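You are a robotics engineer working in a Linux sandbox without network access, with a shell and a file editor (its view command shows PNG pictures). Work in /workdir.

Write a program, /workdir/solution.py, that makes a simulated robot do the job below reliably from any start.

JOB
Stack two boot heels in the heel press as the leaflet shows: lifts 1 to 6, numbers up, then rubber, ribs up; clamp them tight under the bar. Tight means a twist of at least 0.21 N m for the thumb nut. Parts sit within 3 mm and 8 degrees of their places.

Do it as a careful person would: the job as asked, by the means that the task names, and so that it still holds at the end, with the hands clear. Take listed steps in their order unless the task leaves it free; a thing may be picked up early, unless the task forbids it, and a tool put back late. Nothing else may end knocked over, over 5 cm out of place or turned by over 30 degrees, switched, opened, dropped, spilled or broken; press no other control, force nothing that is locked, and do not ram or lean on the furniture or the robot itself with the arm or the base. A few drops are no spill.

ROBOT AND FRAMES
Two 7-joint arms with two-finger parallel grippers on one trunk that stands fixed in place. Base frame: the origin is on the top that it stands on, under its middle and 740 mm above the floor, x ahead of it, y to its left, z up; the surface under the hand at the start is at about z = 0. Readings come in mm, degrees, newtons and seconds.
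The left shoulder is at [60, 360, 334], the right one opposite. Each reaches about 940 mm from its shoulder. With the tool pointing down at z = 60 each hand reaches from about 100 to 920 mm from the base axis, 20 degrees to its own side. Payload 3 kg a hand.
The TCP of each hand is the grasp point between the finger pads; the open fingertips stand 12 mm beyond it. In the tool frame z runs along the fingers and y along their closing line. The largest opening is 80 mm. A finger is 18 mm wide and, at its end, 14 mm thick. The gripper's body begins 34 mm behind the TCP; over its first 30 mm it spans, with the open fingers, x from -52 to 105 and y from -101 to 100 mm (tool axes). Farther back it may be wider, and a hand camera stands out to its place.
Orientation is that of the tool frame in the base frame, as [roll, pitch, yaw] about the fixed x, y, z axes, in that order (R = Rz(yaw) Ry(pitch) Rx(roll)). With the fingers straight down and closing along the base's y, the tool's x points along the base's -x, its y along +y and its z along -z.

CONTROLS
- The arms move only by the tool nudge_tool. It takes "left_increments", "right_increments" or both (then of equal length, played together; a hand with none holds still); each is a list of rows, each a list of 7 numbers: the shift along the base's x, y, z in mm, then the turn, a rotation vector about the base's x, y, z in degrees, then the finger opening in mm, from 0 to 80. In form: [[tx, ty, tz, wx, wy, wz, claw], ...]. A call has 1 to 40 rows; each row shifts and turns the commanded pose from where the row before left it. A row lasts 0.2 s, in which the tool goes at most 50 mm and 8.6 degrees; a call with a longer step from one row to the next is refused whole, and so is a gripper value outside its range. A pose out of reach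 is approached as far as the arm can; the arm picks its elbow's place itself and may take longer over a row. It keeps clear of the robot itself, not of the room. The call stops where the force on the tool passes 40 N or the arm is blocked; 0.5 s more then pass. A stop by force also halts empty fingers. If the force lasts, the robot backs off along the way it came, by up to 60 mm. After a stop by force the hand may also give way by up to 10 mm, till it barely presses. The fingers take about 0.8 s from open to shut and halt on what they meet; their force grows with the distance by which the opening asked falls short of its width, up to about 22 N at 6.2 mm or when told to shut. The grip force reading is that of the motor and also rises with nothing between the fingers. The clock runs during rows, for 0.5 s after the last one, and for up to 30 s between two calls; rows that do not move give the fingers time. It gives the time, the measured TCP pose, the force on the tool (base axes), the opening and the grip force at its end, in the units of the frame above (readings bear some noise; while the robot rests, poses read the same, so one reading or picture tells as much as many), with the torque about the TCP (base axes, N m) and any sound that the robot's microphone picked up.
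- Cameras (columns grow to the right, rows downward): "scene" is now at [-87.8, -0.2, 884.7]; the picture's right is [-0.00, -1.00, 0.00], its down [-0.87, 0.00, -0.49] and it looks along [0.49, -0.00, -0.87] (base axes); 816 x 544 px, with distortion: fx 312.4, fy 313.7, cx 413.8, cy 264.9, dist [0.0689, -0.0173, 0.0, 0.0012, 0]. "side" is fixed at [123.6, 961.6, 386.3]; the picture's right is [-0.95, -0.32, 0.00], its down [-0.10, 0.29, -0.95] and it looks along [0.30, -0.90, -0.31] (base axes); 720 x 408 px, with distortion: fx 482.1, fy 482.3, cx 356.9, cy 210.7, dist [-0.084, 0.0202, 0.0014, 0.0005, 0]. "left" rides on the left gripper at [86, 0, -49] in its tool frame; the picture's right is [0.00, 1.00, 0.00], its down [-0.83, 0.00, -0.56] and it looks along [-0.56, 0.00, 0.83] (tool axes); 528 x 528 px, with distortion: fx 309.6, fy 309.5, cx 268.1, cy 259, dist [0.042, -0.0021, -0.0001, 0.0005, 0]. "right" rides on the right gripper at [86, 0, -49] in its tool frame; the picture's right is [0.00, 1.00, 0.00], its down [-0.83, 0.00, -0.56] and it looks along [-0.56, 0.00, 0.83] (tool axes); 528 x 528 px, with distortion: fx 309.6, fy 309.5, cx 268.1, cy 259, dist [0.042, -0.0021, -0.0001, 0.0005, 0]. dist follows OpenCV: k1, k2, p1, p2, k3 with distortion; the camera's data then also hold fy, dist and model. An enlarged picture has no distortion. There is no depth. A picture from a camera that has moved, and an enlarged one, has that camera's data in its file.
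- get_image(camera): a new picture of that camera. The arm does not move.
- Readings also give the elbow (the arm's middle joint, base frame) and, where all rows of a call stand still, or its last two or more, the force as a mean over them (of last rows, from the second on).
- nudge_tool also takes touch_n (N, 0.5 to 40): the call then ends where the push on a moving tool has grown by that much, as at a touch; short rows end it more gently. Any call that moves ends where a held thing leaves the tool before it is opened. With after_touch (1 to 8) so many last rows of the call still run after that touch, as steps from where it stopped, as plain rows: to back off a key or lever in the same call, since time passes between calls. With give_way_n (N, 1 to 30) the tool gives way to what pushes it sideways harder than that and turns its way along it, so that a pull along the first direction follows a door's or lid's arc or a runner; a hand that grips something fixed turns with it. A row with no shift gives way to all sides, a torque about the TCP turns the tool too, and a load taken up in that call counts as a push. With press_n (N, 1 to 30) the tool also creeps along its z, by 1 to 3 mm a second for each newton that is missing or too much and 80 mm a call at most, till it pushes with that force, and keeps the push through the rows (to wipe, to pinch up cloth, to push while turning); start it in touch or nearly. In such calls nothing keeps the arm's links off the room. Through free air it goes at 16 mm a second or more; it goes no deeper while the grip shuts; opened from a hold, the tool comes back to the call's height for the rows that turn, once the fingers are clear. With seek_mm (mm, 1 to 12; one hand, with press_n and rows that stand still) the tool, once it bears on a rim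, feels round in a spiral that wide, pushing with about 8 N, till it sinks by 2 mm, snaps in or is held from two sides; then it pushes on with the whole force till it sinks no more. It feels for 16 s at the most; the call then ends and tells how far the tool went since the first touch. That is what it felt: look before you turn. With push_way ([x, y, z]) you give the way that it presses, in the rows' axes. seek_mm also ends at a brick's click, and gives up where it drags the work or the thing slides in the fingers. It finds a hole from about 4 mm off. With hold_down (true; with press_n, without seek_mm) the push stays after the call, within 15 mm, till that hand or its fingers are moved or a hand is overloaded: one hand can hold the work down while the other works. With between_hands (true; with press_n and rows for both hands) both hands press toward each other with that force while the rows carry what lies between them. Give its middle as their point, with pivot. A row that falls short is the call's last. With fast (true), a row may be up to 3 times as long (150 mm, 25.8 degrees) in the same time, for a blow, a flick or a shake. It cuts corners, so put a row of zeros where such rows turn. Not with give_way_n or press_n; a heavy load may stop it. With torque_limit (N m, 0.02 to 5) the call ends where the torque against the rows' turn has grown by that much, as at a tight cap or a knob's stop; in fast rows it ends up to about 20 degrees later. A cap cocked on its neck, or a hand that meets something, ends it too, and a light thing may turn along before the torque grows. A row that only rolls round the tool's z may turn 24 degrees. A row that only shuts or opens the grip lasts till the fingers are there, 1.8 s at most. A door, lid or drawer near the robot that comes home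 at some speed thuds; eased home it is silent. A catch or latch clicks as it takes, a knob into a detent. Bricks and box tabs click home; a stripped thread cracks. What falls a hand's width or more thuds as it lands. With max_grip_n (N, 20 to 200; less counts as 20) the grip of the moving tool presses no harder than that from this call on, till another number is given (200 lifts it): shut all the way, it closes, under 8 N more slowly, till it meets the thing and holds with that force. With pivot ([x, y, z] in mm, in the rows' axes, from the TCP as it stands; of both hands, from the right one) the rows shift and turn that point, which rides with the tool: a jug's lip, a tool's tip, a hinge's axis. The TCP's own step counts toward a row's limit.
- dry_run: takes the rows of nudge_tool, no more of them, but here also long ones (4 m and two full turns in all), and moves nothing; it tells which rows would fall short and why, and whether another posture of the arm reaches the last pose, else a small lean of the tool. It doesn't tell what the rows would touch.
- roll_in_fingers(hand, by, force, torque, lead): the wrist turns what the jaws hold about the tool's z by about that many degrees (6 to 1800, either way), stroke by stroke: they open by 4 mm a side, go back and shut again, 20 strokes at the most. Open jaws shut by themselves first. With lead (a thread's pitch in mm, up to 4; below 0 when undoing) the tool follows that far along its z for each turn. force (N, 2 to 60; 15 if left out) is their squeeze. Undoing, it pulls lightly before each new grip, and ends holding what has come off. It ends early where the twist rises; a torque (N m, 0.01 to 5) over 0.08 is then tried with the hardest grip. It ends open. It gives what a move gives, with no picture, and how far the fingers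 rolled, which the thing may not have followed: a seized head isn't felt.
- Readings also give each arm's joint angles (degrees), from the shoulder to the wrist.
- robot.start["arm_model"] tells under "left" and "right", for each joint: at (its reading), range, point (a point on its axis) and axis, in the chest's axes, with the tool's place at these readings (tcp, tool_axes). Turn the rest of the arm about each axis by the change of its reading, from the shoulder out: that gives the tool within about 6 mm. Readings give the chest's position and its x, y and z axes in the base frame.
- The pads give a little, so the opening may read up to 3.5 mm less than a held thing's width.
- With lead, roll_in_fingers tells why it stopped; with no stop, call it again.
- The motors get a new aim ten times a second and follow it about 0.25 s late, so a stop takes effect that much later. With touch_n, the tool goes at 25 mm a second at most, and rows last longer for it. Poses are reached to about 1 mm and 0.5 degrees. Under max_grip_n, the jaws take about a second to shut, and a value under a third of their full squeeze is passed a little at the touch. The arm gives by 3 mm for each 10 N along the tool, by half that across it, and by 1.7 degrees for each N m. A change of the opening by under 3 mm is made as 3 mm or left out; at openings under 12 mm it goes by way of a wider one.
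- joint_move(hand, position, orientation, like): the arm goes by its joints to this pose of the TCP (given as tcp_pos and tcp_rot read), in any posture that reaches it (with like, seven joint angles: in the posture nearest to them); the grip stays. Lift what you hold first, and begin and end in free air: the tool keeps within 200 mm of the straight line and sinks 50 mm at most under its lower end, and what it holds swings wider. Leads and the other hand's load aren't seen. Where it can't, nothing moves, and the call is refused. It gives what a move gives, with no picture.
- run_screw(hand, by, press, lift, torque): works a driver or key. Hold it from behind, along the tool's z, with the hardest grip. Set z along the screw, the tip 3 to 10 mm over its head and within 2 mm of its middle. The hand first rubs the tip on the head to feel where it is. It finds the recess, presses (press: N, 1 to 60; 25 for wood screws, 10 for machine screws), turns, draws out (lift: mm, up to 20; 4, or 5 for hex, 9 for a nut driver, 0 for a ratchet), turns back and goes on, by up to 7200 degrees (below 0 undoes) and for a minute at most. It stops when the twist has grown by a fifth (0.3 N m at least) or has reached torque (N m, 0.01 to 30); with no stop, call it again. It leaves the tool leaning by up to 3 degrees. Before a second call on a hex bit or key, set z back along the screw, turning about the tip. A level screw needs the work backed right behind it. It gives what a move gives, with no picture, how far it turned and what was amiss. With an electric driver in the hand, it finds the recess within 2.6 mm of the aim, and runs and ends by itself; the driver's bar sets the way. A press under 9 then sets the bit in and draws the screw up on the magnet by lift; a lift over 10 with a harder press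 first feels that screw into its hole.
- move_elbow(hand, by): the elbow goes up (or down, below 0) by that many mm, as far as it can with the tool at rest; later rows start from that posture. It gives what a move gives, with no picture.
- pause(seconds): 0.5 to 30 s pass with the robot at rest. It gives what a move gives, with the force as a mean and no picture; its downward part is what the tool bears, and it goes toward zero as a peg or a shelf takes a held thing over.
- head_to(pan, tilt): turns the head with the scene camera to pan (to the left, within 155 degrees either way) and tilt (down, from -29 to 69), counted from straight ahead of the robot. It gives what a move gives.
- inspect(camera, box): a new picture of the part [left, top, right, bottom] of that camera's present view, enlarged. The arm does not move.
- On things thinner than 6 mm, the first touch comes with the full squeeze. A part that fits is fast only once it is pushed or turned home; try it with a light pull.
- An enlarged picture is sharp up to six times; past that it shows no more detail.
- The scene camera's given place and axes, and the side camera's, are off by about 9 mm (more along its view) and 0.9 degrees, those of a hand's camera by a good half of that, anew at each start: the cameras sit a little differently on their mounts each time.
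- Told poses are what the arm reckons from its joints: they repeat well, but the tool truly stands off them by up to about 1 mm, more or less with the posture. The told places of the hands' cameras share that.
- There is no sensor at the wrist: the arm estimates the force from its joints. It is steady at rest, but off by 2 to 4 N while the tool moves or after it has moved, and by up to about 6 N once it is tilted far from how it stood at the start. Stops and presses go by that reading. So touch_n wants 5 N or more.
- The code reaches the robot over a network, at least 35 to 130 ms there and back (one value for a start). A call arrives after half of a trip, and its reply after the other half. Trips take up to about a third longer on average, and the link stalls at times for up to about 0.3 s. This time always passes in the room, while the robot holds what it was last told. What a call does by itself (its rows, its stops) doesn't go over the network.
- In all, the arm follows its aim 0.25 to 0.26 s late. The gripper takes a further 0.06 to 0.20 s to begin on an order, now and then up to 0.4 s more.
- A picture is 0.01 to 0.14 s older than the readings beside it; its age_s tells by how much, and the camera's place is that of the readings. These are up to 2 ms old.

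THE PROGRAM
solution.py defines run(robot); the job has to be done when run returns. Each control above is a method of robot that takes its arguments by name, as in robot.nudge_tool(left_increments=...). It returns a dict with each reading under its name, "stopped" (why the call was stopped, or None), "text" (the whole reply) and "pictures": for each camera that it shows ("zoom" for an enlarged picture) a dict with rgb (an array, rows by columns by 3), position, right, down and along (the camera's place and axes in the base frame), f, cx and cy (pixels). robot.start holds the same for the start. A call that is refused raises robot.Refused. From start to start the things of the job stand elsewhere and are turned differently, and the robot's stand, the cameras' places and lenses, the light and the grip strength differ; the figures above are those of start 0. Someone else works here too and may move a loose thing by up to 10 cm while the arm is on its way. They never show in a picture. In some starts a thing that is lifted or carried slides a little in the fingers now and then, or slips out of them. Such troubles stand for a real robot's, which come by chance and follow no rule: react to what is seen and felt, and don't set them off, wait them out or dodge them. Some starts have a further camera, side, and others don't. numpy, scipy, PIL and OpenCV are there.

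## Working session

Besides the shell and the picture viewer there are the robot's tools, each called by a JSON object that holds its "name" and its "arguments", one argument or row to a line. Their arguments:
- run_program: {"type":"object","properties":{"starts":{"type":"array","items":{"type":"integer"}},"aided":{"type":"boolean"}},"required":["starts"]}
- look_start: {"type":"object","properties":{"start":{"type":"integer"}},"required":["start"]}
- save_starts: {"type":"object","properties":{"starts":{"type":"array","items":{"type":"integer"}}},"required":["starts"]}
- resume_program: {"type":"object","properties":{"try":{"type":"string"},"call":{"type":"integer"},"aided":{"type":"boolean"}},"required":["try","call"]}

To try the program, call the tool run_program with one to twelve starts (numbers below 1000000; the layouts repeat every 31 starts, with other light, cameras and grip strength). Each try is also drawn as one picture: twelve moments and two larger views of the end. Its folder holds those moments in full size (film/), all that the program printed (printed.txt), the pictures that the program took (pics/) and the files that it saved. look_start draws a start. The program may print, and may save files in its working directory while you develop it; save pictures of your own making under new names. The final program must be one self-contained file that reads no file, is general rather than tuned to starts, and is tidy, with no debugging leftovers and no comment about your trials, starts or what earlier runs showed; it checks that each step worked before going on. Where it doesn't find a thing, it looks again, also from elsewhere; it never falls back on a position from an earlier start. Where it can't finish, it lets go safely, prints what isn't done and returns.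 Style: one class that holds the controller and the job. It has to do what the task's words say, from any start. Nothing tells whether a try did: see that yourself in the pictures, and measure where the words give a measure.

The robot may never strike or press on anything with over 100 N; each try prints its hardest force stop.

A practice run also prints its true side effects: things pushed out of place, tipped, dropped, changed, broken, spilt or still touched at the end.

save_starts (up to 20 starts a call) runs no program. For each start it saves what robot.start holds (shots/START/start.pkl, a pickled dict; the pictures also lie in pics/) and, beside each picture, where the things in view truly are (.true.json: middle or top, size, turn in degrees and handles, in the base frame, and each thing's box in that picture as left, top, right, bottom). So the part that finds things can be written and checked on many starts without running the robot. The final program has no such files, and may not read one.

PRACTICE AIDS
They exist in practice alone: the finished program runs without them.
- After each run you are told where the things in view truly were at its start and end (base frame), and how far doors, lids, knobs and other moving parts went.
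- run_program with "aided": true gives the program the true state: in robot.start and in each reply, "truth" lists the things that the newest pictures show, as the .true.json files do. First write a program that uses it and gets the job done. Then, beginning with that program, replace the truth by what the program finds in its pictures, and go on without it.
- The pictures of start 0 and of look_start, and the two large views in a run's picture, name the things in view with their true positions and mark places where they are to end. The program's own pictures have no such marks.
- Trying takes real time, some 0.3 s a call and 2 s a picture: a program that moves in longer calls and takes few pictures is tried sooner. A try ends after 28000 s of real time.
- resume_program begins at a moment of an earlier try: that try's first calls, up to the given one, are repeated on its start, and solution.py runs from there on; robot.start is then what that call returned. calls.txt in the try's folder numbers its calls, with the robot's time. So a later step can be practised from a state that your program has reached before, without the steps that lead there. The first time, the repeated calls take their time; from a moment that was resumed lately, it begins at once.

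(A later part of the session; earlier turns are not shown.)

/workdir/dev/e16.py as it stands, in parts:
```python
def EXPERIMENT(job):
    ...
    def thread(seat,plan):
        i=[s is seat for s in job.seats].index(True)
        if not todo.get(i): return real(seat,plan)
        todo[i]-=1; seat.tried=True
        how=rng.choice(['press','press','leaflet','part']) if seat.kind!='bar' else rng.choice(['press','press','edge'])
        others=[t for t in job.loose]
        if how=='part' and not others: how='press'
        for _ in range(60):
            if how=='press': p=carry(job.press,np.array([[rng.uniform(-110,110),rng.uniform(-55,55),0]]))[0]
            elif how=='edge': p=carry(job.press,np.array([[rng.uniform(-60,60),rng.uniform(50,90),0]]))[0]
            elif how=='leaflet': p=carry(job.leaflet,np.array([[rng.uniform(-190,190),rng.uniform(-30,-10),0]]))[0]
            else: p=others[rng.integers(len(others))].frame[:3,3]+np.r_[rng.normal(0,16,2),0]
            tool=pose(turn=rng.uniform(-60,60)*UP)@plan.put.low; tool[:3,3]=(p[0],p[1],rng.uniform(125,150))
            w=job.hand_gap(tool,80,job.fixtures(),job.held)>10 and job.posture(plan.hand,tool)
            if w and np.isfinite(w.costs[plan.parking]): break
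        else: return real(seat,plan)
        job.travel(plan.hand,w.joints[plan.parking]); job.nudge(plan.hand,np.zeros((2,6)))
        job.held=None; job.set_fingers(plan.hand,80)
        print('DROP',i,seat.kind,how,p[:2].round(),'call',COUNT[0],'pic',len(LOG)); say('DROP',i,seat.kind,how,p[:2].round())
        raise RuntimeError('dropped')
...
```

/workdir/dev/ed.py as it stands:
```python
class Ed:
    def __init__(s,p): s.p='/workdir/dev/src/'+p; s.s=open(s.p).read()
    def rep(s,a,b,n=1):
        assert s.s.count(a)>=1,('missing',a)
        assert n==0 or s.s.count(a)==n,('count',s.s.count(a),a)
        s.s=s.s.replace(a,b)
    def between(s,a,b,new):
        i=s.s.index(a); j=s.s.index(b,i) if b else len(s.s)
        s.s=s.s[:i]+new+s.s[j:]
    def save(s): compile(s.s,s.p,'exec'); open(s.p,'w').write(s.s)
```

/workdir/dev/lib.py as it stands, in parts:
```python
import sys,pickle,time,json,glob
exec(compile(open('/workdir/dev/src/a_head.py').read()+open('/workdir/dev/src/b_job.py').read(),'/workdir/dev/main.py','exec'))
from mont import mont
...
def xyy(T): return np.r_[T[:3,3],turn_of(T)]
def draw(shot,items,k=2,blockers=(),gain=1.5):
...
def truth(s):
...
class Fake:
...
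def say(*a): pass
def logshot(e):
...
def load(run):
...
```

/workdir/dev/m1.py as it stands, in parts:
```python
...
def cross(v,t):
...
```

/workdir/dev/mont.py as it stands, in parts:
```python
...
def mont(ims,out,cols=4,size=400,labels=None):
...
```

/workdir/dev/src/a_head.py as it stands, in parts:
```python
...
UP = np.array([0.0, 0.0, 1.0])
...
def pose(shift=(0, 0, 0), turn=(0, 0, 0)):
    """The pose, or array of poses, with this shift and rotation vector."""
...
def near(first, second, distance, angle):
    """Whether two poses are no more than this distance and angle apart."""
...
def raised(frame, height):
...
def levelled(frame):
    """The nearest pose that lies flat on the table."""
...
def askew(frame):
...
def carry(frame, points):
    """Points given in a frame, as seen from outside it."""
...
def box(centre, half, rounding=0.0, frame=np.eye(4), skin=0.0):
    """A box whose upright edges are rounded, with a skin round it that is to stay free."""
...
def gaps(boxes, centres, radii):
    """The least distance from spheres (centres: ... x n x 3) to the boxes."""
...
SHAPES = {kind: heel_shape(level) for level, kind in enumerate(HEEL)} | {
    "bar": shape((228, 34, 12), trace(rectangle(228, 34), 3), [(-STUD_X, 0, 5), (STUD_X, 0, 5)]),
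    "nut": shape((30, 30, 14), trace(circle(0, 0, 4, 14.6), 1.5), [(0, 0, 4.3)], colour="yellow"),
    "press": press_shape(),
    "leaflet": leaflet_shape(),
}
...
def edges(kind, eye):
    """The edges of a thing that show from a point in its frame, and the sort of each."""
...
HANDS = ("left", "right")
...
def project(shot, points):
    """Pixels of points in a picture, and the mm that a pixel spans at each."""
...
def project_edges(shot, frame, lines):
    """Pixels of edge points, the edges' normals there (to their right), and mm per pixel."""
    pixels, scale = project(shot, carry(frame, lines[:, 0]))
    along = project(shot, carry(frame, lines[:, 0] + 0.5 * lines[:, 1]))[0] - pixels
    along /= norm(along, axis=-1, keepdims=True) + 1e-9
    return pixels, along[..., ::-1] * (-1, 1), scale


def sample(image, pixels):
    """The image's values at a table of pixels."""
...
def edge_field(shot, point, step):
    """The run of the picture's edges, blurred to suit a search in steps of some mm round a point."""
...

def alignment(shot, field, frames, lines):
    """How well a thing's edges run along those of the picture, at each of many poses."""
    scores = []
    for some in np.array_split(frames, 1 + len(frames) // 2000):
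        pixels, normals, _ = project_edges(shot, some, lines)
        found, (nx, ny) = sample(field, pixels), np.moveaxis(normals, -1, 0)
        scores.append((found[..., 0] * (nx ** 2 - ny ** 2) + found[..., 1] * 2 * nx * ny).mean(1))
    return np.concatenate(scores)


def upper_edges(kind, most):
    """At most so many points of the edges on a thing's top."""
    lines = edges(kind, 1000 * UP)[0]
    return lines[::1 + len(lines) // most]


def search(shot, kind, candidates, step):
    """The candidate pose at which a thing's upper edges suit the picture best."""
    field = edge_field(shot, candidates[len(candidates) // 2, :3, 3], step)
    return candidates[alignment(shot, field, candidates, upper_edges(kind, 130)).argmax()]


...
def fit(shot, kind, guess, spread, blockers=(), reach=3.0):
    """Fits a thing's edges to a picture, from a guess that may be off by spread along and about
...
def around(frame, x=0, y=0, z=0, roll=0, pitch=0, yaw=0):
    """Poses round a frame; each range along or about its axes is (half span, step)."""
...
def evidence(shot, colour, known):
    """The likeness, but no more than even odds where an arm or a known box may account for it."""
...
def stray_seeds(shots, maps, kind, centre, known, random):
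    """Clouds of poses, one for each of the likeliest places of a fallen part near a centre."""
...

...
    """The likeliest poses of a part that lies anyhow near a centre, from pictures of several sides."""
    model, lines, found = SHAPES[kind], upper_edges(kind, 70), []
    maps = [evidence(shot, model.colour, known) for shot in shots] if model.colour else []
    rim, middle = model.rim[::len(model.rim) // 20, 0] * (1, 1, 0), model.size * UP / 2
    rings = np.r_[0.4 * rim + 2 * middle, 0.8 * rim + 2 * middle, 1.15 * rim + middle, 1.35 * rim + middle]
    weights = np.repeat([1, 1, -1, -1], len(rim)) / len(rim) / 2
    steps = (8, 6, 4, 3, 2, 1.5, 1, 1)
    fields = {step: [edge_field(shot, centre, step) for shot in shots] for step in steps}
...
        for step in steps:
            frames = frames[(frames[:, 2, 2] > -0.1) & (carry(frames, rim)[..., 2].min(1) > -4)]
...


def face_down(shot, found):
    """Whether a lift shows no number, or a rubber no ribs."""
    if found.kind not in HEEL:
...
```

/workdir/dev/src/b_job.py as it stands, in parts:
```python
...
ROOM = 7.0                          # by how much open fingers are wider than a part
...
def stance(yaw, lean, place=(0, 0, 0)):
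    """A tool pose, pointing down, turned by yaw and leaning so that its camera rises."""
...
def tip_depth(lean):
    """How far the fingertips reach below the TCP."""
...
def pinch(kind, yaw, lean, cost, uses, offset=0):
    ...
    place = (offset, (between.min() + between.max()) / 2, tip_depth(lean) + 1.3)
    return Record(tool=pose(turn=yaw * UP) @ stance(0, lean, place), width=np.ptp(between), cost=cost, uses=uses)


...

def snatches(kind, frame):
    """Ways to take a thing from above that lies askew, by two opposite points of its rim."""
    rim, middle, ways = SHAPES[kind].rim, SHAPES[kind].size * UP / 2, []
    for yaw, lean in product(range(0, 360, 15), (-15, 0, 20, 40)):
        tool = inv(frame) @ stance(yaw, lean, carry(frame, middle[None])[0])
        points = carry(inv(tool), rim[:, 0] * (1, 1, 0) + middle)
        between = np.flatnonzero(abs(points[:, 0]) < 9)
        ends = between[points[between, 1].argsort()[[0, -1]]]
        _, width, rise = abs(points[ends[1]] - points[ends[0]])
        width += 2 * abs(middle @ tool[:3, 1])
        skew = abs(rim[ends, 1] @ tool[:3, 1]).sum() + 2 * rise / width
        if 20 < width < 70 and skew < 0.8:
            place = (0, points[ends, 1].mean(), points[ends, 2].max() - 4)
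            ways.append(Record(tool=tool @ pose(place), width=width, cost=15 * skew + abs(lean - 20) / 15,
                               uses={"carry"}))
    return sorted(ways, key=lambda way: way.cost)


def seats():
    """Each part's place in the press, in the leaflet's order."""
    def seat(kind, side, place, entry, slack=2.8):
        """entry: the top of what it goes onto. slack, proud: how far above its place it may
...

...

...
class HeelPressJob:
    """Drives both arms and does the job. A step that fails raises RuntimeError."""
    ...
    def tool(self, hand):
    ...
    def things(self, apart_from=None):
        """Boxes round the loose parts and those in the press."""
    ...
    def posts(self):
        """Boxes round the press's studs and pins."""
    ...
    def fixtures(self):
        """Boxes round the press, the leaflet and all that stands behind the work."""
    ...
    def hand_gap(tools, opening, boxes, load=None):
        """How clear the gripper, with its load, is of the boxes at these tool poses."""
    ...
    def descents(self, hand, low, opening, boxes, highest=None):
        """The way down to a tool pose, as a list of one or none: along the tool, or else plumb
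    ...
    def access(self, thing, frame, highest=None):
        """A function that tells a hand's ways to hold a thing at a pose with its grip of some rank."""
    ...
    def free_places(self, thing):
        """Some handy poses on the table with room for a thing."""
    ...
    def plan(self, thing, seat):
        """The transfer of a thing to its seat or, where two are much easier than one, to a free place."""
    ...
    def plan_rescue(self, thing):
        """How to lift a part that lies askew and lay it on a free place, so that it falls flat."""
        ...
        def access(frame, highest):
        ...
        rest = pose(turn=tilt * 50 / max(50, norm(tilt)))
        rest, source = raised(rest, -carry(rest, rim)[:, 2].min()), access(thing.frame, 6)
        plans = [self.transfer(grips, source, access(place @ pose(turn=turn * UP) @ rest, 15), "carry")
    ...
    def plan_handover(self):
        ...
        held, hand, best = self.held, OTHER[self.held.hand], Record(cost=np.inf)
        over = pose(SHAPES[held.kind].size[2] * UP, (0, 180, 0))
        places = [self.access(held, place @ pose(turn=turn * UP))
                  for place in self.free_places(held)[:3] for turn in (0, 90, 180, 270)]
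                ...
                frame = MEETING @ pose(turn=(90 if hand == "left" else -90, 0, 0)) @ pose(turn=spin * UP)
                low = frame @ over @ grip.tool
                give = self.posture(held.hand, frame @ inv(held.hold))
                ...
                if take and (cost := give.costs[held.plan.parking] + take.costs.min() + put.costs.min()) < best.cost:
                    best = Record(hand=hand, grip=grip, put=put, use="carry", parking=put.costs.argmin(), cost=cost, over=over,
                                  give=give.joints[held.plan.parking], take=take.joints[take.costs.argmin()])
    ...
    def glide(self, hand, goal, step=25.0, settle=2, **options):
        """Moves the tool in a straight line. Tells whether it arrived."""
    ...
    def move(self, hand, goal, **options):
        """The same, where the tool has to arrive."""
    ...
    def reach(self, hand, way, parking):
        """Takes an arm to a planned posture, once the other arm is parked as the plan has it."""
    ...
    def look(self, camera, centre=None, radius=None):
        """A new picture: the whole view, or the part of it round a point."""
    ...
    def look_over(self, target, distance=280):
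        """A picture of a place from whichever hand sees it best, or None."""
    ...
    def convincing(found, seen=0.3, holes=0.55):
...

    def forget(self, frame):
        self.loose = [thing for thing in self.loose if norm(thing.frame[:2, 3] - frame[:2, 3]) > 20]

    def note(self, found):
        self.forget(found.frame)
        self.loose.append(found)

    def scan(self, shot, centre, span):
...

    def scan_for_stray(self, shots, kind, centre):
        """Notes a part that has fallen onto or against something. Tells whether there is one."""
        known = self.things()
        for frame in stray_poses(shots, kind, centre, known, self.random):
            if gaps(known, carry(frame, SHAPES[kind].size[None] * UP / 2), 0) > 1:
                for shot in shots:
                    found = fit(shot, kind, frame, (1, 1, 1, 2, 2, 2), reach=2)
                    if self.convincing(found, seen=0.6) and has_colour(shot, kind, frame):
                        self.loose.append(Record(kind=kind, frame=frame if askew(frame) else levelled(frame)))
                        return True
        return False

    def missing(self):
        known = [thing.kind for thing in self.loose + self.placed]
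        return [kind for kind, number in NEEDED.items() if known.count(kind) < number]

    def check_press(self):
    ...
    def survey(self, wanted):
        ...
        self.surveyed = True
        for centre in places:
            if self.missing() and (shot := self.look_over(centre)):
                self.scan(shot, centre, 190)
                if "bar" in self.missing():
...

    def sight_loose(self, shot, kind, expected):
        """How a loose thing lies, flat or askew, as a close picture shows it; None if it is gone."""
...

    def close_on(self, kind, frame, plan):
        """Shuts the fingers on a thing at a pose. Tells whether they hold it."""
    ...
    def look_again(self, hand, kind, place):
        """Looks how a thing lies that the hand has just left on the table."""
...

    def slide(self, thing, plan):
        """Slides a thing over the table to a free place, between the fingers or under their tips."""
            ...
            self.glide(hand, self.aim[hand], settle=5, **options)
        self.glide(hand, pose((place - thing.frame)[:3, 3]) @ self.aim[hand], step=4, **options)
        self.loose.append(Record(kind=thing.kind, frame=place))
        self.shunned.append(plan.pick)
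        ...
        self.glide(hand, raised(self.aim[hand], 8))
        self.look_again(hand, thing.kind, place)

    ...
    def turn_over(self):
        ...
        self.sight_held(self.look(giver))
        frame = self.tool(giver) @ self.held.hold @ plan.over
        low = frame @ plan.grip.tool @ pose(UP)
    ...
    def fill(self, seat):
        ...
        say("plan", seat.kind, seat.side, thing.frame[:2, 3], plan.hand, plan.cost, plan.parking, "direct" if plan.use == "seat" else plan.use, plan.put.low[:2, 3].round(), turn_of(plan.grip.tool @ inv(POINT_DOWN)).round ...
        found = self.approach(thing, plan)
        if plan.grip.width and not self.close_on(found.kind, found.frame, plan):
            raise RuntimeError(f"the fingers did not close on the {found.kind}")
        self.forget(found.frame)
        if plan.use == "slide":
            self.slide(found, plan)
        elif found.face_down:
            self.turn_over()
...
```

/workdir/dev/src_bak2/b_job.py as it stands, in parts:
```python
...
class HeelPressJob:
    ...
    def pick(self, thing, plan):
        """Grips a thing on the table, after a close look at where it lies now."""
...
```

```bash
cd /workdir/dev; cat > ed5.py <<'E'
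from ed import Ed
e=Ed('a_head.py')
e.rep("""    pixels, scale = project(shot, carry(frame, lines[:, 0]))
    along = project(shot, carry(frame, lines[:, 0] + 0.5 * lines[:, 1]))[0] - pixels""","""    points, directions = np.moveaxis(lines, -2, 0)
    pixels, scale = project(shot, carry(frame, points))
    along = project(shot, carry(frame, points + 0.5 * directions))[0] - pixels""")
e.between("def alignment(shot","def upper_edges",'''def alignment(field, pixels, normals):
    """How well each row of edge points runs along the picture's edges."""
    found, (nx, ny) = sample(field, pixels), np.moveaxis(normals, -1, 0)
    return (found[..., 0] * (nx ** 2 - ny ** 2) + found[..., 1] * 2 * nx * ny).mean(1)


''')
e.rep("""    return candidates[alignment(shot, field, candidates, upper_edges(kind, 130)).argmax()]
""","""    scores = [alignment(field, *project_edges(shot, some, upper_edges(kind, 130))[:2])
              for some in np.array_split(candidates, 1 + len(candidates) // 2000)]
    return candidates[np.concatenate(scores).argmax()]
""")
e.between("def stray_poses(","def face_down(",'''def resemblance(shot, field, colours, kind, frames, step):
    """How well a part, seen from whichever side, suits a picture's edges and colours at many poses."""
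    def at_height(lines, heights):
        return lines * ((1, 1, 0), (1, 1, 1)) + heights[..., None, None] * (UP, 0 * UP)

    model = SHAPES[kind]
    rim, height = model.rim[::len(model.rim) // 28], model.size[2]
    eye = carry(inv(frames), shot.eye[None, :3, 3])
    above = eye[..., 2] > height / 2
    facing = (np.cross(rim[:, 1], UP) * (eye - rim[:, 0])).sum(2) > 0
    outline, normals, scale = project_edges(shot, frames, at_height(rim, height * (facing != above)))
    face = project_edges(shot, frames, at_height(upper_edges(kind, 50), height * above))
    scores = (alignment(field, outline, normals) + alignment(field, *face[:2])) / 2
    if colours is not None:
        outward = normals * (np.where(above, 1, -1) / scale)[..., None]
        inside = np.c_[sample(colours, outline - 2 * outward),
                       sample(colours, (outline + outline.mean(1, keepdims=True)) / 2)]
        scores += inside.mean(1) - sample(colours, outline + (1 + step) * outward).mean(1)
    return scores


def stray_poses(shots, kind, centre, known, random):
    """The likeliest poses of a part that lies anyhow near a centre: clouds of poses, each drawn
    round the best of the cloud before it, close in on what the pictures show."""
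    model, steps, found = SHAPES[kind], (8, 6, 5, 4, 3, 2, 2, 1.5, 1, 1), []
    maps = [model.colour and evidence(shot, model.colour, known) for shot in shots]
    fields = {step: [edge_field(shot, centre, step) for shot in shots] for step in steps}
    for frames in stray_seeds(shots, maps, kind, centre, known, random):
        for step in steps:
            frames = frames[(frames[:, 2, 2] > -0.1) & (carry(frames, model.rim[::9, 0])[..., 2].min(1) > -4)]
            scores = sum(resemblance(*view, kind, frames, step) for view in zip(shots, fields[step], maps))
            best = frames[scores.argsort()[::-1][:10 * int(step) + 10]]
            jolts = random.normal(0, step, (2000, 6)) * random.random((2000, 1))
            frames = random.choice(best, 2000) @ pose(jolts[:, :3] / 2, jolts[:, 3:] * 120 / model.size[0])
        found.append((scores.max() / len(shots), best[0]))
    say("stray", kind, *[f"{s:.2f}@{f[:3, 3].round()}" for s, f in found]) #DEV
    return [frame for _, frame in sorted(found, key=lambda item: -item[0])]


def turned_over(kind):
    """The pose, in a part's frame, in which it fills the same space with its other face up."""
    return pose(SHAPES[kind].size[2] * UP, (0, 180, 0))


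''')
e.save()
e=Ed('b_job.py')
e.between("    def scan_for_stray(","    def missing(self):",'''    def scan_for_stray(self, shots, kind, centre):
        """Notes a part that has fallen onto or against something. Tells whether there is one."""
        known = self.things()
        for frame in stray_poses(shots, kind, centre, known, self.random):
            fits = []
            for shot in shots:
                face = frame if (inv(frame) @ shot.eye)[2, 3] > 0 else frame @ turned_over(kind)
                found = fit(shot, kind, face, (1, 1, 1, 2, 2, 2), self.posts(), reach=2)
                fits += [found] * (found.seen > 0.5)
            apart = gaps(known, carry(frame, SHAPES[kind].size[None] * UP / 2), 0) > 1
            if apart and any(map(self.convincing, fits)) and min(found.match for found in fits) > 0.55:
                self.loose.append(Record(kind=kind, frame=frame if askew(frame) else levelled(frame)))
                return True
        return False

''')
e.between("    def sight_loose(","    def close_on(",'''    def sight_loose(self, hand, kind, expected):
        """What a close look shows of a thing that should lie flat at a pose."""
        shot = self.look(hand, expected[:3, 3], 50 + SHAPES[kind].size[0] / 2)
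        turns = 0 if kind == "nut" else (6, 1.5)
        guess = search(shot, kind, around(expected, (10, 2), (10, 2), yaw=turns), 2)
        found = fit(shot, kind, guess, (3, 3, 0.7, 0, 0, 4 * bool(turns)))
        found.frame[2, 3] = 0
        if not self.convincing(found, holes=0.4):
            self.scan_for_stray([shot], kind, expected[:3, 3])
            raise RuntimeError(f"the {kind} does not lie as it did")
        if not near(found.frame, expected, 8, 12):
            raise RuntimeError(f"the {kind} has shifted")
        return found.frame, face_down(shot, found)

    def approach(self, thing, plan):
        """Brings the fingers down round a loose thing. Gives its pose, and whether it lies face down."""
        hand, grip, way = plan.hand, plan.grip, plan.pick
        self.trying, self.last_handled = way, thing.frame[:3, 3] * (1, 1, 0)
        self.reach(hand, way, plan.parking)
        self.opening[hand], self.slant[hand] = grip.width + ROOM, way.slant
        self.move(hand, pose(max(45, SHAPES[thing.kind].size[0] / 2) * way.slant) @ way.low)
        self.loose = [other for other in self.loose if other is not thing]
        frame, overturned, shortfall = way.low @ inv(grip.tool), False, 8.5 - way.stop
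        if not askew(frame):
            (frame, overturned), shortfall = self.sight_loose(hand, thing.kind, frame), 2.5
        low = raised(frame @ grip.tool, way.stop)
        self.move(hand, pose(20 * way.slant) @ low)
        if not self.glide(hand, low, step=4, touch_n=7) and self.tool(hand)[2, 3] > low[2, 3] + shortfall:
            raise RuntimeError(f"a finger met something beside the {thing.kind}")
        if any(plumb.costs[plan.parking] < way.costs[plan.parking] + 2
               for plumb in self.descents(hand, low, self.opening[hand], self.fixtures(), 0)):
            self.slant[hand] = UP
        return frame, overturned

''')
e.rep("""        found = self.approach(thing, plan)
        if plan.grip.width and not self.close_on(found.kind, found.frame, plan):
            raise RuntimeError(f"the fingers did not close on the {found.kind}")
        self.forget(found.frame)
        if plan.use == "slide":
            self.slide(found, plan)
        elif found.face_down:""","""        frame, overturned = self.approach(thing, plan)
        if plan.grip.width and not self.close_on(thing.kind, frame, plan):
            raise RuntimeError(f"the fingers did not close on the {thing.kind}")
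        if plan.use == "slide":
            self.slide(thing.kind, frame, plan)
        elif overturned:""")
e.rep("def slide(self, thing, plan):","def slide(self, kind, frame, plan):")
e.rep("pose((place - thing.frame)[:3, 3]) @ self.aim[hand]","pose((place - frame)[:3, 3]) @ self.aim[hand]")
e.rep("self.loose.append(Record(kind=thing.kind, frame=place))","self.loose.append(Record(kind=kind, frame=place))")
e.rep("self.look_again(hand, thing.kind, place)","self.look_again(hand, kind, place)")
e.rep("""    def forget(self, frame):
        self.loose = [thing for thing in self.loose if norm(thing.frame[:2, 3] - frame[:2, 3]) > 20]

    def note(self, found):
        self.forget(found.frame)
        self.loose.append(found)
""","""    def note(self, found):
        self.loose = [thing for thing in self.loose if norm((thing.frame - found.frame)[:2, 3]) > 20] + [found]
""")
e.rep("""        over = pose(SHAPES[held.kind].size[2] * UP, (0, 180, 0))
""","")
e.rep("low = frame @ over @ grip.tool","low = frame @ turned_over(held.kind) @ grip.tool")
e.rep(", cost=cost, over=over,",", cost=cost,")
e.rep("self.held.hold @ plan.over","self.held.hold @ turned_over(kind)")
e.rep("""        for centre in places:
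            if self.missing() and (shot := self.look_over(centre)):""","""        for centre in places:
            doubtful = self.missing() or lately is not None and not close
            if doubtful and (shot := self.look_over(centre)):""")
e.save()
E
python3 ed5.py
cat > t.py <<'E'
from lib import *
import lib
lib.say=print
_f=lib.fit
def fit2(*a,**k):
    f=_f(*a,**k); print('   fit',f'{f.seen:.2f} {f.match:.2f} {f.holes:.2f}',end=';'); return f
lib.fit=fit2
job=HeelPressJob(Fake(0)); ims=[]
for run,n,kind,centre,ix in (('037_46',13,'rubber',(480,200),(109,108,116)),('039_0',1,'lift 1',(261,198),(24,32)),('039_35',0,'lift 1',(213,67),(28,27)),('039_35',0,'lift 1',(213,67),(28,)),
    ('039_33',3,'lift 2',(241,21),(85,84)),('039_33',3,'lift 2',(241,21),(86,)),('039_33',3,'lift 2',(250,0),(96,95)),('039_33',3,'lift 2',(250,60),(97,96,95)),('039_33',3,'lift 2',(310,-60),(99,98,95))):
    L=load(run); c,st=pickle.load(open(f'/workdir/runs/{run[:3]}_start{run[4:]}/state_{n:02d}.pkl','rb')); job.__dict__.update(st)
    if not job.loose: job.loose=[Record(kind=k,frame=f) for k,f in truth(int(run[4:])%31) if k!='press']
    job.loose=[t for t in job.loose if t.kind!=kind]
    shots=[logshot(L[i]) for i in ix]; t=time.time()
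    ok=job.scan_for_stray(shots,kind,np.array([*centre,0.])); th=job.loose[-1]
    print('\n',run,ok,round(time.time()-t,1),xyy(th.frame) if ok else '',np.degrees(np.arccos(th.frame[2,2])).round())
    ims.append(draw(shots[0],[(kind,th.frame)] if ok else [],k=1,gain=1))
    if ok:
        try: p=job.plan_rescue(th); print('   plan',p.hand,round(p.cost,1),round(p.grip.width),round(p.grip.cost,1),p.pick.stop,p.put.stop)
        except RuntimeError as e: print('  ',e)
mont(ims,'/tmp/m.png',5,320,[str(i) for i in range(len(ims))])
E
python3 t.py
```

```text
stray rubber 1.34@[533. 201.  11.] 0.99@[528. 199.  22.] 0.86@[535. 202.   9.] 0.95@[532. 200.  14.]
   fit 1.00 0.99 0.73;Traceback (most recent call last):
  File "/workdir/dev/t.py", line 15, in <module>
    ok=job.scan_for_stray(shots,kind,np.array([*centre,0.])); th=job.loose[-1]
  File "/workdir/dev/main.py", line 1251, in scan_for_stray
TypeError: can't multiply sequence by non-int of type 'numpy.bool'
```

```bash
cd /workdir/dev; python3 - <<'E'
from ed import Ed
e=Ed('b_job.py')
e.rep("""                found = fit(shot, kind, face, (1, 1, 1, 2, 2, 2), self.posts(), reach=2)
                fits += [found] * (found.seen > 0.5)
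""","""                fits.append(fit(shot, kind, face, (1, 1, 1, 2, 2, 2), self.posts(), reach=2))
            fits = [found for found in fits if found.seen > 0.5]
""")
e.save()
E
python3 t.py
```

```text
stray rubber 1.34@[533. 201.  11.] 0.99@[528. 199.  22.] 0.86@[535. 202.   9.] 0.95@[532. 200.  14.]
   fit 1.00 0.99 0.73;   fit 1.00 0.91 0.81;   fit 1.00 0.97 0.96;
 037_46 True 3.1 [532.82 201.44  10.82 -14.75 -25.8   76.96] 27.0
   plan right 6.0 45 5.9 0.0 0.0
stray lift 1 1.60@[279. 204.  12.] 1.59@[280. 203.  12.] 1.07@[266. 195.  46.] 1.59@[280. 204.  11.]
   fit 1.00 0.90 1.00;   fit 0.92 0.94 1.00;
 039_0 True 2.2 [279.44 203.57  12.03  -1.88   0.96  74.21] 2.0
   neither hand gets at the fallen lift 1
stray lift 1 1.67@[190.  62.   8.] 1.05@[181.  63.  39.] 1.67@[190.  62.   7.] 1.50@[189.  61.  12.]
   fit 1.00 0.98 1.00;   fit 1.00 0.93 0.96;
 039_35 True 2.5 [190.31  62.11   6.95   8.74 -14.99 -77.84] 16.0
   neither hand gets at the fallen lift 1
stray lift 1 1.29@[188.  65.  37.] 1.71@[190.  62.   8.] 1.67@[190.  61.   8.] 1.70@[190.  62.   7.]
   fit 1.00 0.97 1.00;
 039_35 True 1.2 [190.2   62.27   7.53   9.9   -9.94 -78.07] 13.0
   neither hand gets at the fallen lift 1
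stray lift 2 0.67@[260.  28.  20.] 1.19@[251.  35.  35.] 0.70@[229.  35.  50.] 0.75@[243.  25.  32.]
   fit 0.89 0.97 1.00;   fit 0.78 0.99 1.00;
 039_33 True 2.5 [250.72  35.26  35.15  27.8   52.42 -95.69] 52.0
   plan right 10.4 58 8.1 0.0 0.0
stray lift 2 1.14@[250.  35.  35.] 0.79@[241.  22.  64.] 1.08@[225.  34.  30.] 0.78@[258.  46.  18.]
   fit 0.88 0.94 0.86;
 039_33 True 1.2 [249.78  35.38  34.93  25.78  49.96 -96.63] 49.0
   plan right 8.2 58 6.9 0.0 0.0
stray lift 2 1.24@[232.  21.  40.] 1.22@[230.  21.  41.] 1.41@[233.  22.  43.] 0.88@[ 353. -104.   10.]
   fit 0.92 0.95 0.73;   fit 0.98 1.00 0.04;
 039_33 True 2.4 [233.2   21.7   43.25  59.2   74.16 -56.81] 90.0
   plan right 2.2 59 0.7 0.0 0.0
stray lift 2 1.24@[230.  20.  44.] 1.24@[230.  21.  44.] 1.17@[234.  15.  45.] 1.24@[256.  63.  20.]
   fit 1.00 0.96 1.00;   fit 0.96 0.74 1.00;   fit 1.00 0.98 0.00;   fit 0.99 0.65 0.04;   fit 0.90 0.62 0.15;   fit 0.98 0.80 0.31;   fit 0.99 0.63 0.04;   fit 0.90 0.59 0.15;   fit 0.98 0.79 0.31;   fit 0.98 0.60 0.31;   fit 0.92 0.68 0.31;   fit 0.98 0.77 0.19;
 039_33 False 3.2  0.0
stray lift 2 1.33@[233.  22.  44.] 1.44@[236.  14.  38.] 1.22@[235.  21.  40.] 0.47@[240.   9.  10.]
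   fit 0.97 0.99 0.96;   fit 0.78 1.00 0.65;   fit 0.97 0.99 0.12;
 039_33 True 3.2 [235.91  14.04  38.27 -57.85 -75.81 -59.16] 90.0
   plan right 1.4 59 0.4 0.0 0.0
```

View /tmp/m.png

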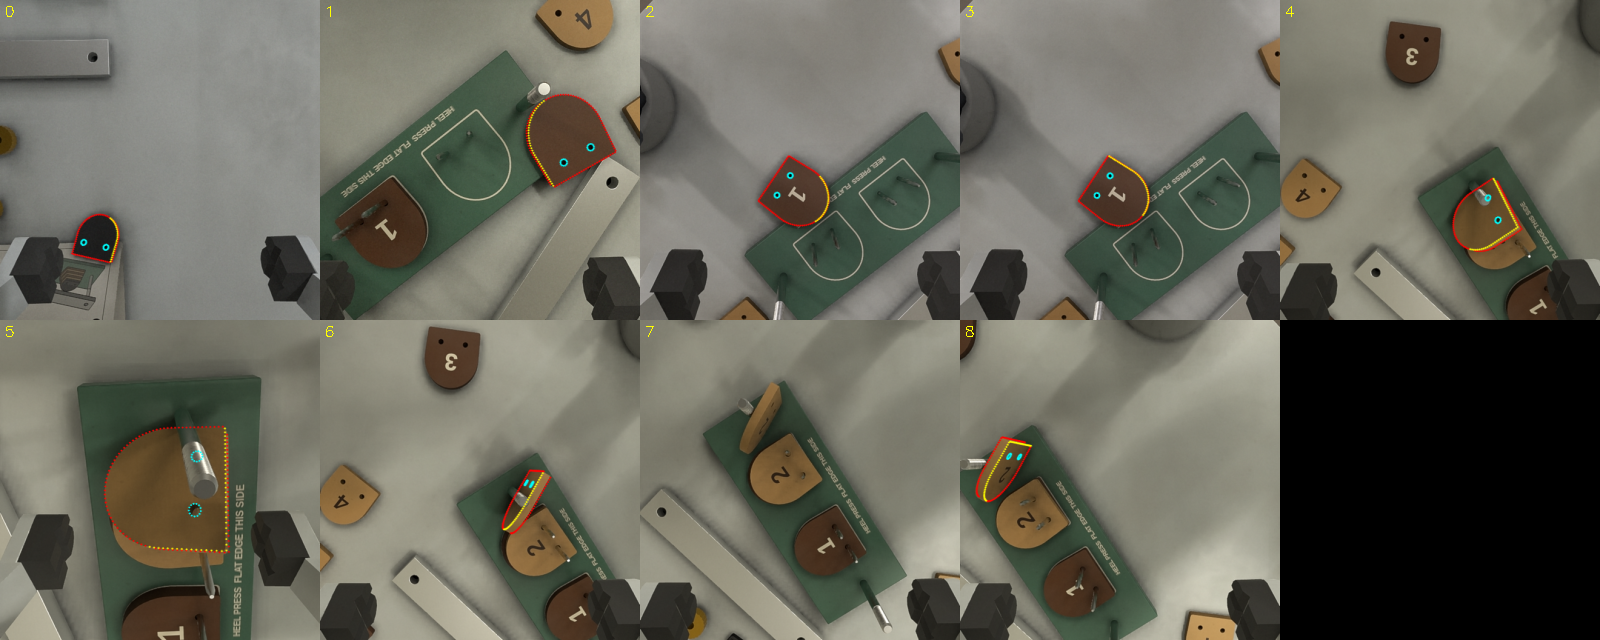

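```bash
cd /workdir/dev; python3 - <<'E'
from ed import Ed
e=Ed('a_head.py')
e.rep("""            jolts = random.normal(0, step, (2000, 6)) * random.random((2000, 1))
            frames = random.choice(best, 2000) @ pose(jolts[:, :3] / 2, jolts[:, 3:] * 120 / model.size[0])
""","""            jolts = random.normal(0, step, (2000, 6)) * random.random((2000, 1))
            jolts[:150 * int(step - 1), 5] *= 15
            frames = random.choice(best, 2000) @ pose(jolts[:, :3] / 2, jolts[:, 3:] * 120 / model.size[0])
""")
e.save()
E
cat > t2.py <<'E'
from lib import *
job=HeelPressJob(Fake(0))
for run,n,kind,T in (('039_0',1,'lift 1',pose((279.44,203.57,12.03),(-1.88,0.96,74.21))),('039_35',0,'lift 1',pose((190.31,62.11,6.95),(8.74,-14.99,-77.84)))):
    c,st=pickle.load(open(f'/workdir/runs/{run[:3]}_start{run[4:]}/state_{n:02d}.pkl','rb')); job.__dict__.update(st)
    if not job.loose: job.loose=[Record(kind=k,frame=f) for k,f in truth(int(run[4:])%31) if k!='press']
    job.loose=[t for t in job.loose if t.kind!=kind]
    th=Record(kind=kind,frame=T); G=snatches(kind,T); print(run,len(G))
    boxes = job.fixtures() + job.things() + [box((0, 0, -50), (2000, 2000, 50))]
    boxes = [Record(**vars(solid) | {"skin": solid.skin - 2}) for solid in boxes]
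    for g in G[:14]:
        low=T@g.tool; tools=pose(np.outer([0,3,6,9,20,60],UP))@low
        print(round(g.cost,1),round(g.width),np.degrees(np.arctan2(*low[:2,0][::-1])).round(),np.degrees(np.arccos(-low[2,2])).round(),job.hand_gap(tools,g.width+7,boxes).round(1),[len(job.descents(h,low,g.width+7,boxes,6)) for h in HANDS])
    print([p[:2,3] for p in job.free_places(th)])
E
python3 t2.py
```

```text
039_0 63
1.2 58 -15.0 20.0 [-21.8 -20.9 -19.1 -16.9 -11.5  17.6] [0, 0]
1.6 58 165.0 20.0 [-5.5 -3.5 -0.5  2.5 13.5 31.3] [0, 0]
1.6 62 75.0 20.0 [-18.4 -18.1 -17.1 -15.5  -8.8   4.1] [0, 0]
2.1 62 -105.0 0.0 [-9.5 -8.7 -8.7 -8.7 -4.6  8.1] [0, 0]
2.1 62 75.0 0.0 [-9.5 -8.7 -8.7 -8.7 -4.6  8.1] [0, 0]
2.2 62 -105.0 20.0 [-5.1 -2.1  0.3  3.   7.8  7.8] [0, 0]
2.3 58 -15.0 40.0 [-17.  -17.  -17.  -17.  -15.2   5.3] [0, 0]
2.8 58 165.0 0.0 [-5.5 -3.2 -0.2  2.8 10.5 30.4] [0, 0]
2.8 58 -15.0 0.0 [-5.5 -4.8 -4.8 -4.8 -4.8 30.4] [0, 0]
2.9 58 165.0 40.0 [-5.5 -3.7 -0.7  2.3 13.3 31.5] [0, 0]
3.6 62 -105.0 15.0 [-20.5 -19.4 -17.5 -15.3 -11.6   5.4] [0, 0]
3.6 58 165.0 15.0 [-15.5 -14.5 -13.  -11.2  -6.1  20.8] [0, 0]
3.9 58 -15.0 15.0 [-5.5 -3.9 -3.9 -3.9  4.5 31.4] [0, 0]
4.0 61 -0.0 20.0 [-17.9 -17.4 -16.2 -14.5  -5.9  18.5] [0, 0]
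[array([ 380.  , -212.87]), array([ 450.  , -202.87]), array([400.  , -62.87]), array([470.  , -82.87]), array([ 170.  , -222.87])]
039_35 49
3.4 58 15.0 20.0 [-5.5 -5.5 -5.5 -3.7  7.3 27.2] [0, 0]
3.6 58 15.0 40.0 [-5.5 -5.5 -5.  -2.   9.  28.8] [0, 0]
4.1 60 -0.0 0.0 [ 0.1  0.1  0.1  1.2 10.2 33.7] [0, 0]
4.1 60 -180.0 0.0 [-1.1  0.1  0.1  1.2 10.2 33.7] [0, 0]
4.2 60 -0.0 20.0 [-0.4 -0.4 -0.2  1.2 10.7 38.6] [0, 0]
4.5 60 -180.0 20.0 [-11.8 -11.8 -11.8 -11.7  -7.5  16.7] [0, 0]
5.9 60 -0.0 15.0 [-6.1 -6.1 -5.9 -5.4 -0.6 21.3] [0, 0]
5.9 58 -165.0 0.0 [-5.5 -5.5 -5.5 -5.5  0.2 17.5] [0, 0]
5.9 58 15.0 0.0 [-5.5 -5.5 -5.5 -5.5  0.2 17.5] [0, 0]
6.0 62 105.0 40.0 [-12.7 -10.2  -7.6  -7.6  -7.6   2.8] [0, 0]
6.1 58 -165.0 15.0 [-5.5 -5.5 -5.5 -4.3  6.7 27. ] [0, 0]
6.2 60 -180.0 15.0 [-0.3 -0.3 -0.2  1.2 10.5 38.6] [0, 0]
6.4 58 -165.0 20.0 [-27.1 -27.1 -27.1 -27.1 -20.6   3.8] [0, 0]
6.8 64 -15.0 20.0 [-1.7 -1.7 -1.2  0.8 11.  39.2] [0, 0]
[array([ 360. , -170.5]), array([ 310. , -220.5]), array([ 410. , -220.5]), array([ 420. , -130.5]), array([ 470. , -180.5])]
```

```bash
cd /workdir/dev; cat > ed6.py <<'E'
from ed import Ed
e=Ed('b_job.py')
e.between("def snatches(kind, frame):","def seats():",'''def snatches(kind, frame):
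    """Ways to take a thing that lies askew by two opposite points of its rim, with the fingertips
    well below these."""
    rim, height, ways = SHAPES[kind].rim, SHAPES[kind].size[2], []
    for yaw, offset in product(range(0, 360, 15), (0, -40, 40) if kind == "bar" else (0, -8, 8)):
        heading = inv(frame) @ pose(carry(frame, height / 2 * UP[None])[0], yaw * UP)
        x, y, z = carry(inv(heading), rim[:, 0] * (1, 1, 0) + height / 2 * UP).T
        between = np.flatnonzero(abs(x - offset) < 9)
        if not len(between):
            continue
        ends, closing = between[y[between].argsort()[[0, -1]]], heading[:3, 1]
        width = np.ptp(y[ends]) + height * abs(closing[2])
        skew = abs(rim[ends, 1] @ closing).sum() + 2 * np.ptp(z[ends]) / (width + 1)
        for lean in (-15, 0, 20, 40) if 20 < width < 70 and skew < 0.8 else ():
            place = (offset, y[ends].mean(), z[ends].min() - height / 2 + tip_depth(lean) - 5)
            ways.append(Record(tool=heading @ stance(0, lean, place), width=width, uses={"carry"},
                               cost=15 * skew + abs(lean - 20) / 15 + bool(offset)))
    return sorted(ways, key=lambda way: way.cost)


''')
e.rep("access(thing.frame, 6)","access(thing.frame, 9)")
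e.rep("""        frame, overturned, shortfall = way.low @ inv(grip.tool), False, 8.5 - way.stop
        if not askew(frame):
            (frame, overturned), shortfall = self.sight_loose(hand, thing.kind, frame), 2.5
        low = raised(frame @ grip.tool, way.stop)
        self.move(hand, pose(20 * way.slant) @ low)
        if not self.glide(hand, low, step=4, touch_n=7) and self.tool(hand)[2, 3] > low[2, 3] + shortfall:
            raise RuntimeError(f"a finger met something beside the {thing.kind}")
""","""        frame, overturned = way.low @ inv(grip.tool), False
        if not askew(frame):
            frame, overturned = self.sight_loose(hand, thing.kind, frame)
        low = raised(frame @ grip.tool, max(0, way.stop - 3))
        self.move(hand, pose(20 * way.slant) @ low)
        if not self.glide(hand, low, step=4, touch_n=7):
            if (self.tool(hand) - frame @ grip.tool)[2, 3] > (9.5 if askew(frame) else 2.5):
                raise RuntimeError(f"a finger met something beside the {thing.kind}")
            self.glide(hand, raised(self.aim[hand], 0.5))
""")
e.save()
E
python3 ed6.py; python3 t.py | grep -v "^stray\|fit"
```

```text
 037_46 True 3.6 [532.78 201.45  10.95 -14.53 -26.02  77.09] 28.0
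   plan right 5.3 45 4.7 0.0 0.0
 039_0 True 2.7 [279.6  203.64  11.54  -1.99   1.44  74.26] 2.0
   plan right 4.0 62 0.6 9.0 3.0
 039_35 True 2.4 [190.25  62.11   6.97   7.33 -15.43 -77.65] 16.0
   plan right 8.7 61 6.1 6.0 0.0
 039_35 True 1.3 [189.79  62.62  10.25  12.37 -12.07 -77.55] 16.0
   plan right 8.0 58 2.8 9.0 0.0
 039_33 True 2.5 [250.54  35.2   35.58  27.17  52.73 -95.6 ] 52.0
   plan right 5.3 63 4.7 0.0 0.0
 039_33 True 1.1 [249.8   35.9   34.19  25.23  49.38 -96.7 ] 49.0
   plan right 5.4 63 4.8 0.0 0.0
 039_33 True 2.5 [233.38  21.56  42.65  60.33  73.14 -55.86] 90.0
   neither hand gets at the fallen lift 2
 039_33 True 3.7 [233.25  21.3   43.45  59.82  73.49 -56.63] 90.0
   neither hand gets at the fallen lift 2
 039_33 True 3.7 [234.29  21.55  41.26  59.77  73.45 -56.42] 90.0
   neither hand gets at the fallen lift 2
```

```bash
cd /workdir/dev; python3 - <<'E'
from ed import Ed
e=Ed('b_job.py')
e.rep("""        skew = abs(rim[ends, 1] @ closing).sum() + 2 * np.ptp(z[ends]) / (width + 1)
""","""        on_finger_edge = abs(x[ends] - offset) > 6
        skew = abs(rim[ends, 1] @ closing) @ on_finger_edge + 2 * np.ptp(z[ends]) / (width + 1)
""")
e.save()
E
python3 t.py | grep -v "^stray\|fit"; cat >> e16.py <<'E'
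SEED=1
def DROPS(rng): return {int(i):1 for i in list(rng.choice(14,4,replace=False))+[14,15,16]}
E
sed -i "s/how=rng.choice(\['press','press','leaflet','part'\])/how=rng.choice(['edge','press','leaflet','part'])/; s/rng.uniform(50,90)/rng.uniform(45,80)/" e16.py; python3 build.py dev - e16.py
```

```text
 037_46 True 3.6 [532.78 201.45  10.95 -14.53 -26.02  77.09] 28.0
   plan right 5.3 45 4.6 0.0 0.0
 039_0 True 2.5 [279.6  203.64  11.54  -1.99   1.44  74.26] 2.0
   plan right 3.7 62 0.4 9.0 3.0
 039_35 True 2.5 [190.25  62.11   6.97   7.33 -15.43 -77.65] 16.0
   plan right 7.1 68 5.4 3.0 0.0
 039_35 True 1.3 [189.79  62.62  10.25  12.37 -12.07 -77.55] 16.0
   plan right 8.0 58 2.8 9.0 0.0
 039_33 True 2.4 [250.54  35.2   35.58  27.17  52.73 -95.6 ] 52.0
   plan right 4.9 65 3.7 3.0 0.0
 039_33 True 1.4 [249.8   35.9   34.19  25.23  49.38 -96.7 ] 49.0
   plan right 5.2 63 4.6 0.0 0.0
 039_33 True 2.7 [233.38  21.56  42.65  60.33  73.14 -55.86] 90.0
   plan left 14.0 61 11.7 9.0 0.0
 039_33 True 4.2 [233.25  21.3   43.45  59.82  73.49 -56.63] 90.0
   neither hand gets at the fallen lift 2
 039_33 True 4.1 [234.29  21.55  41.26  59.77  73.45 -56.42] 90.0
   neither hand gets at the fallen lift 2
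```

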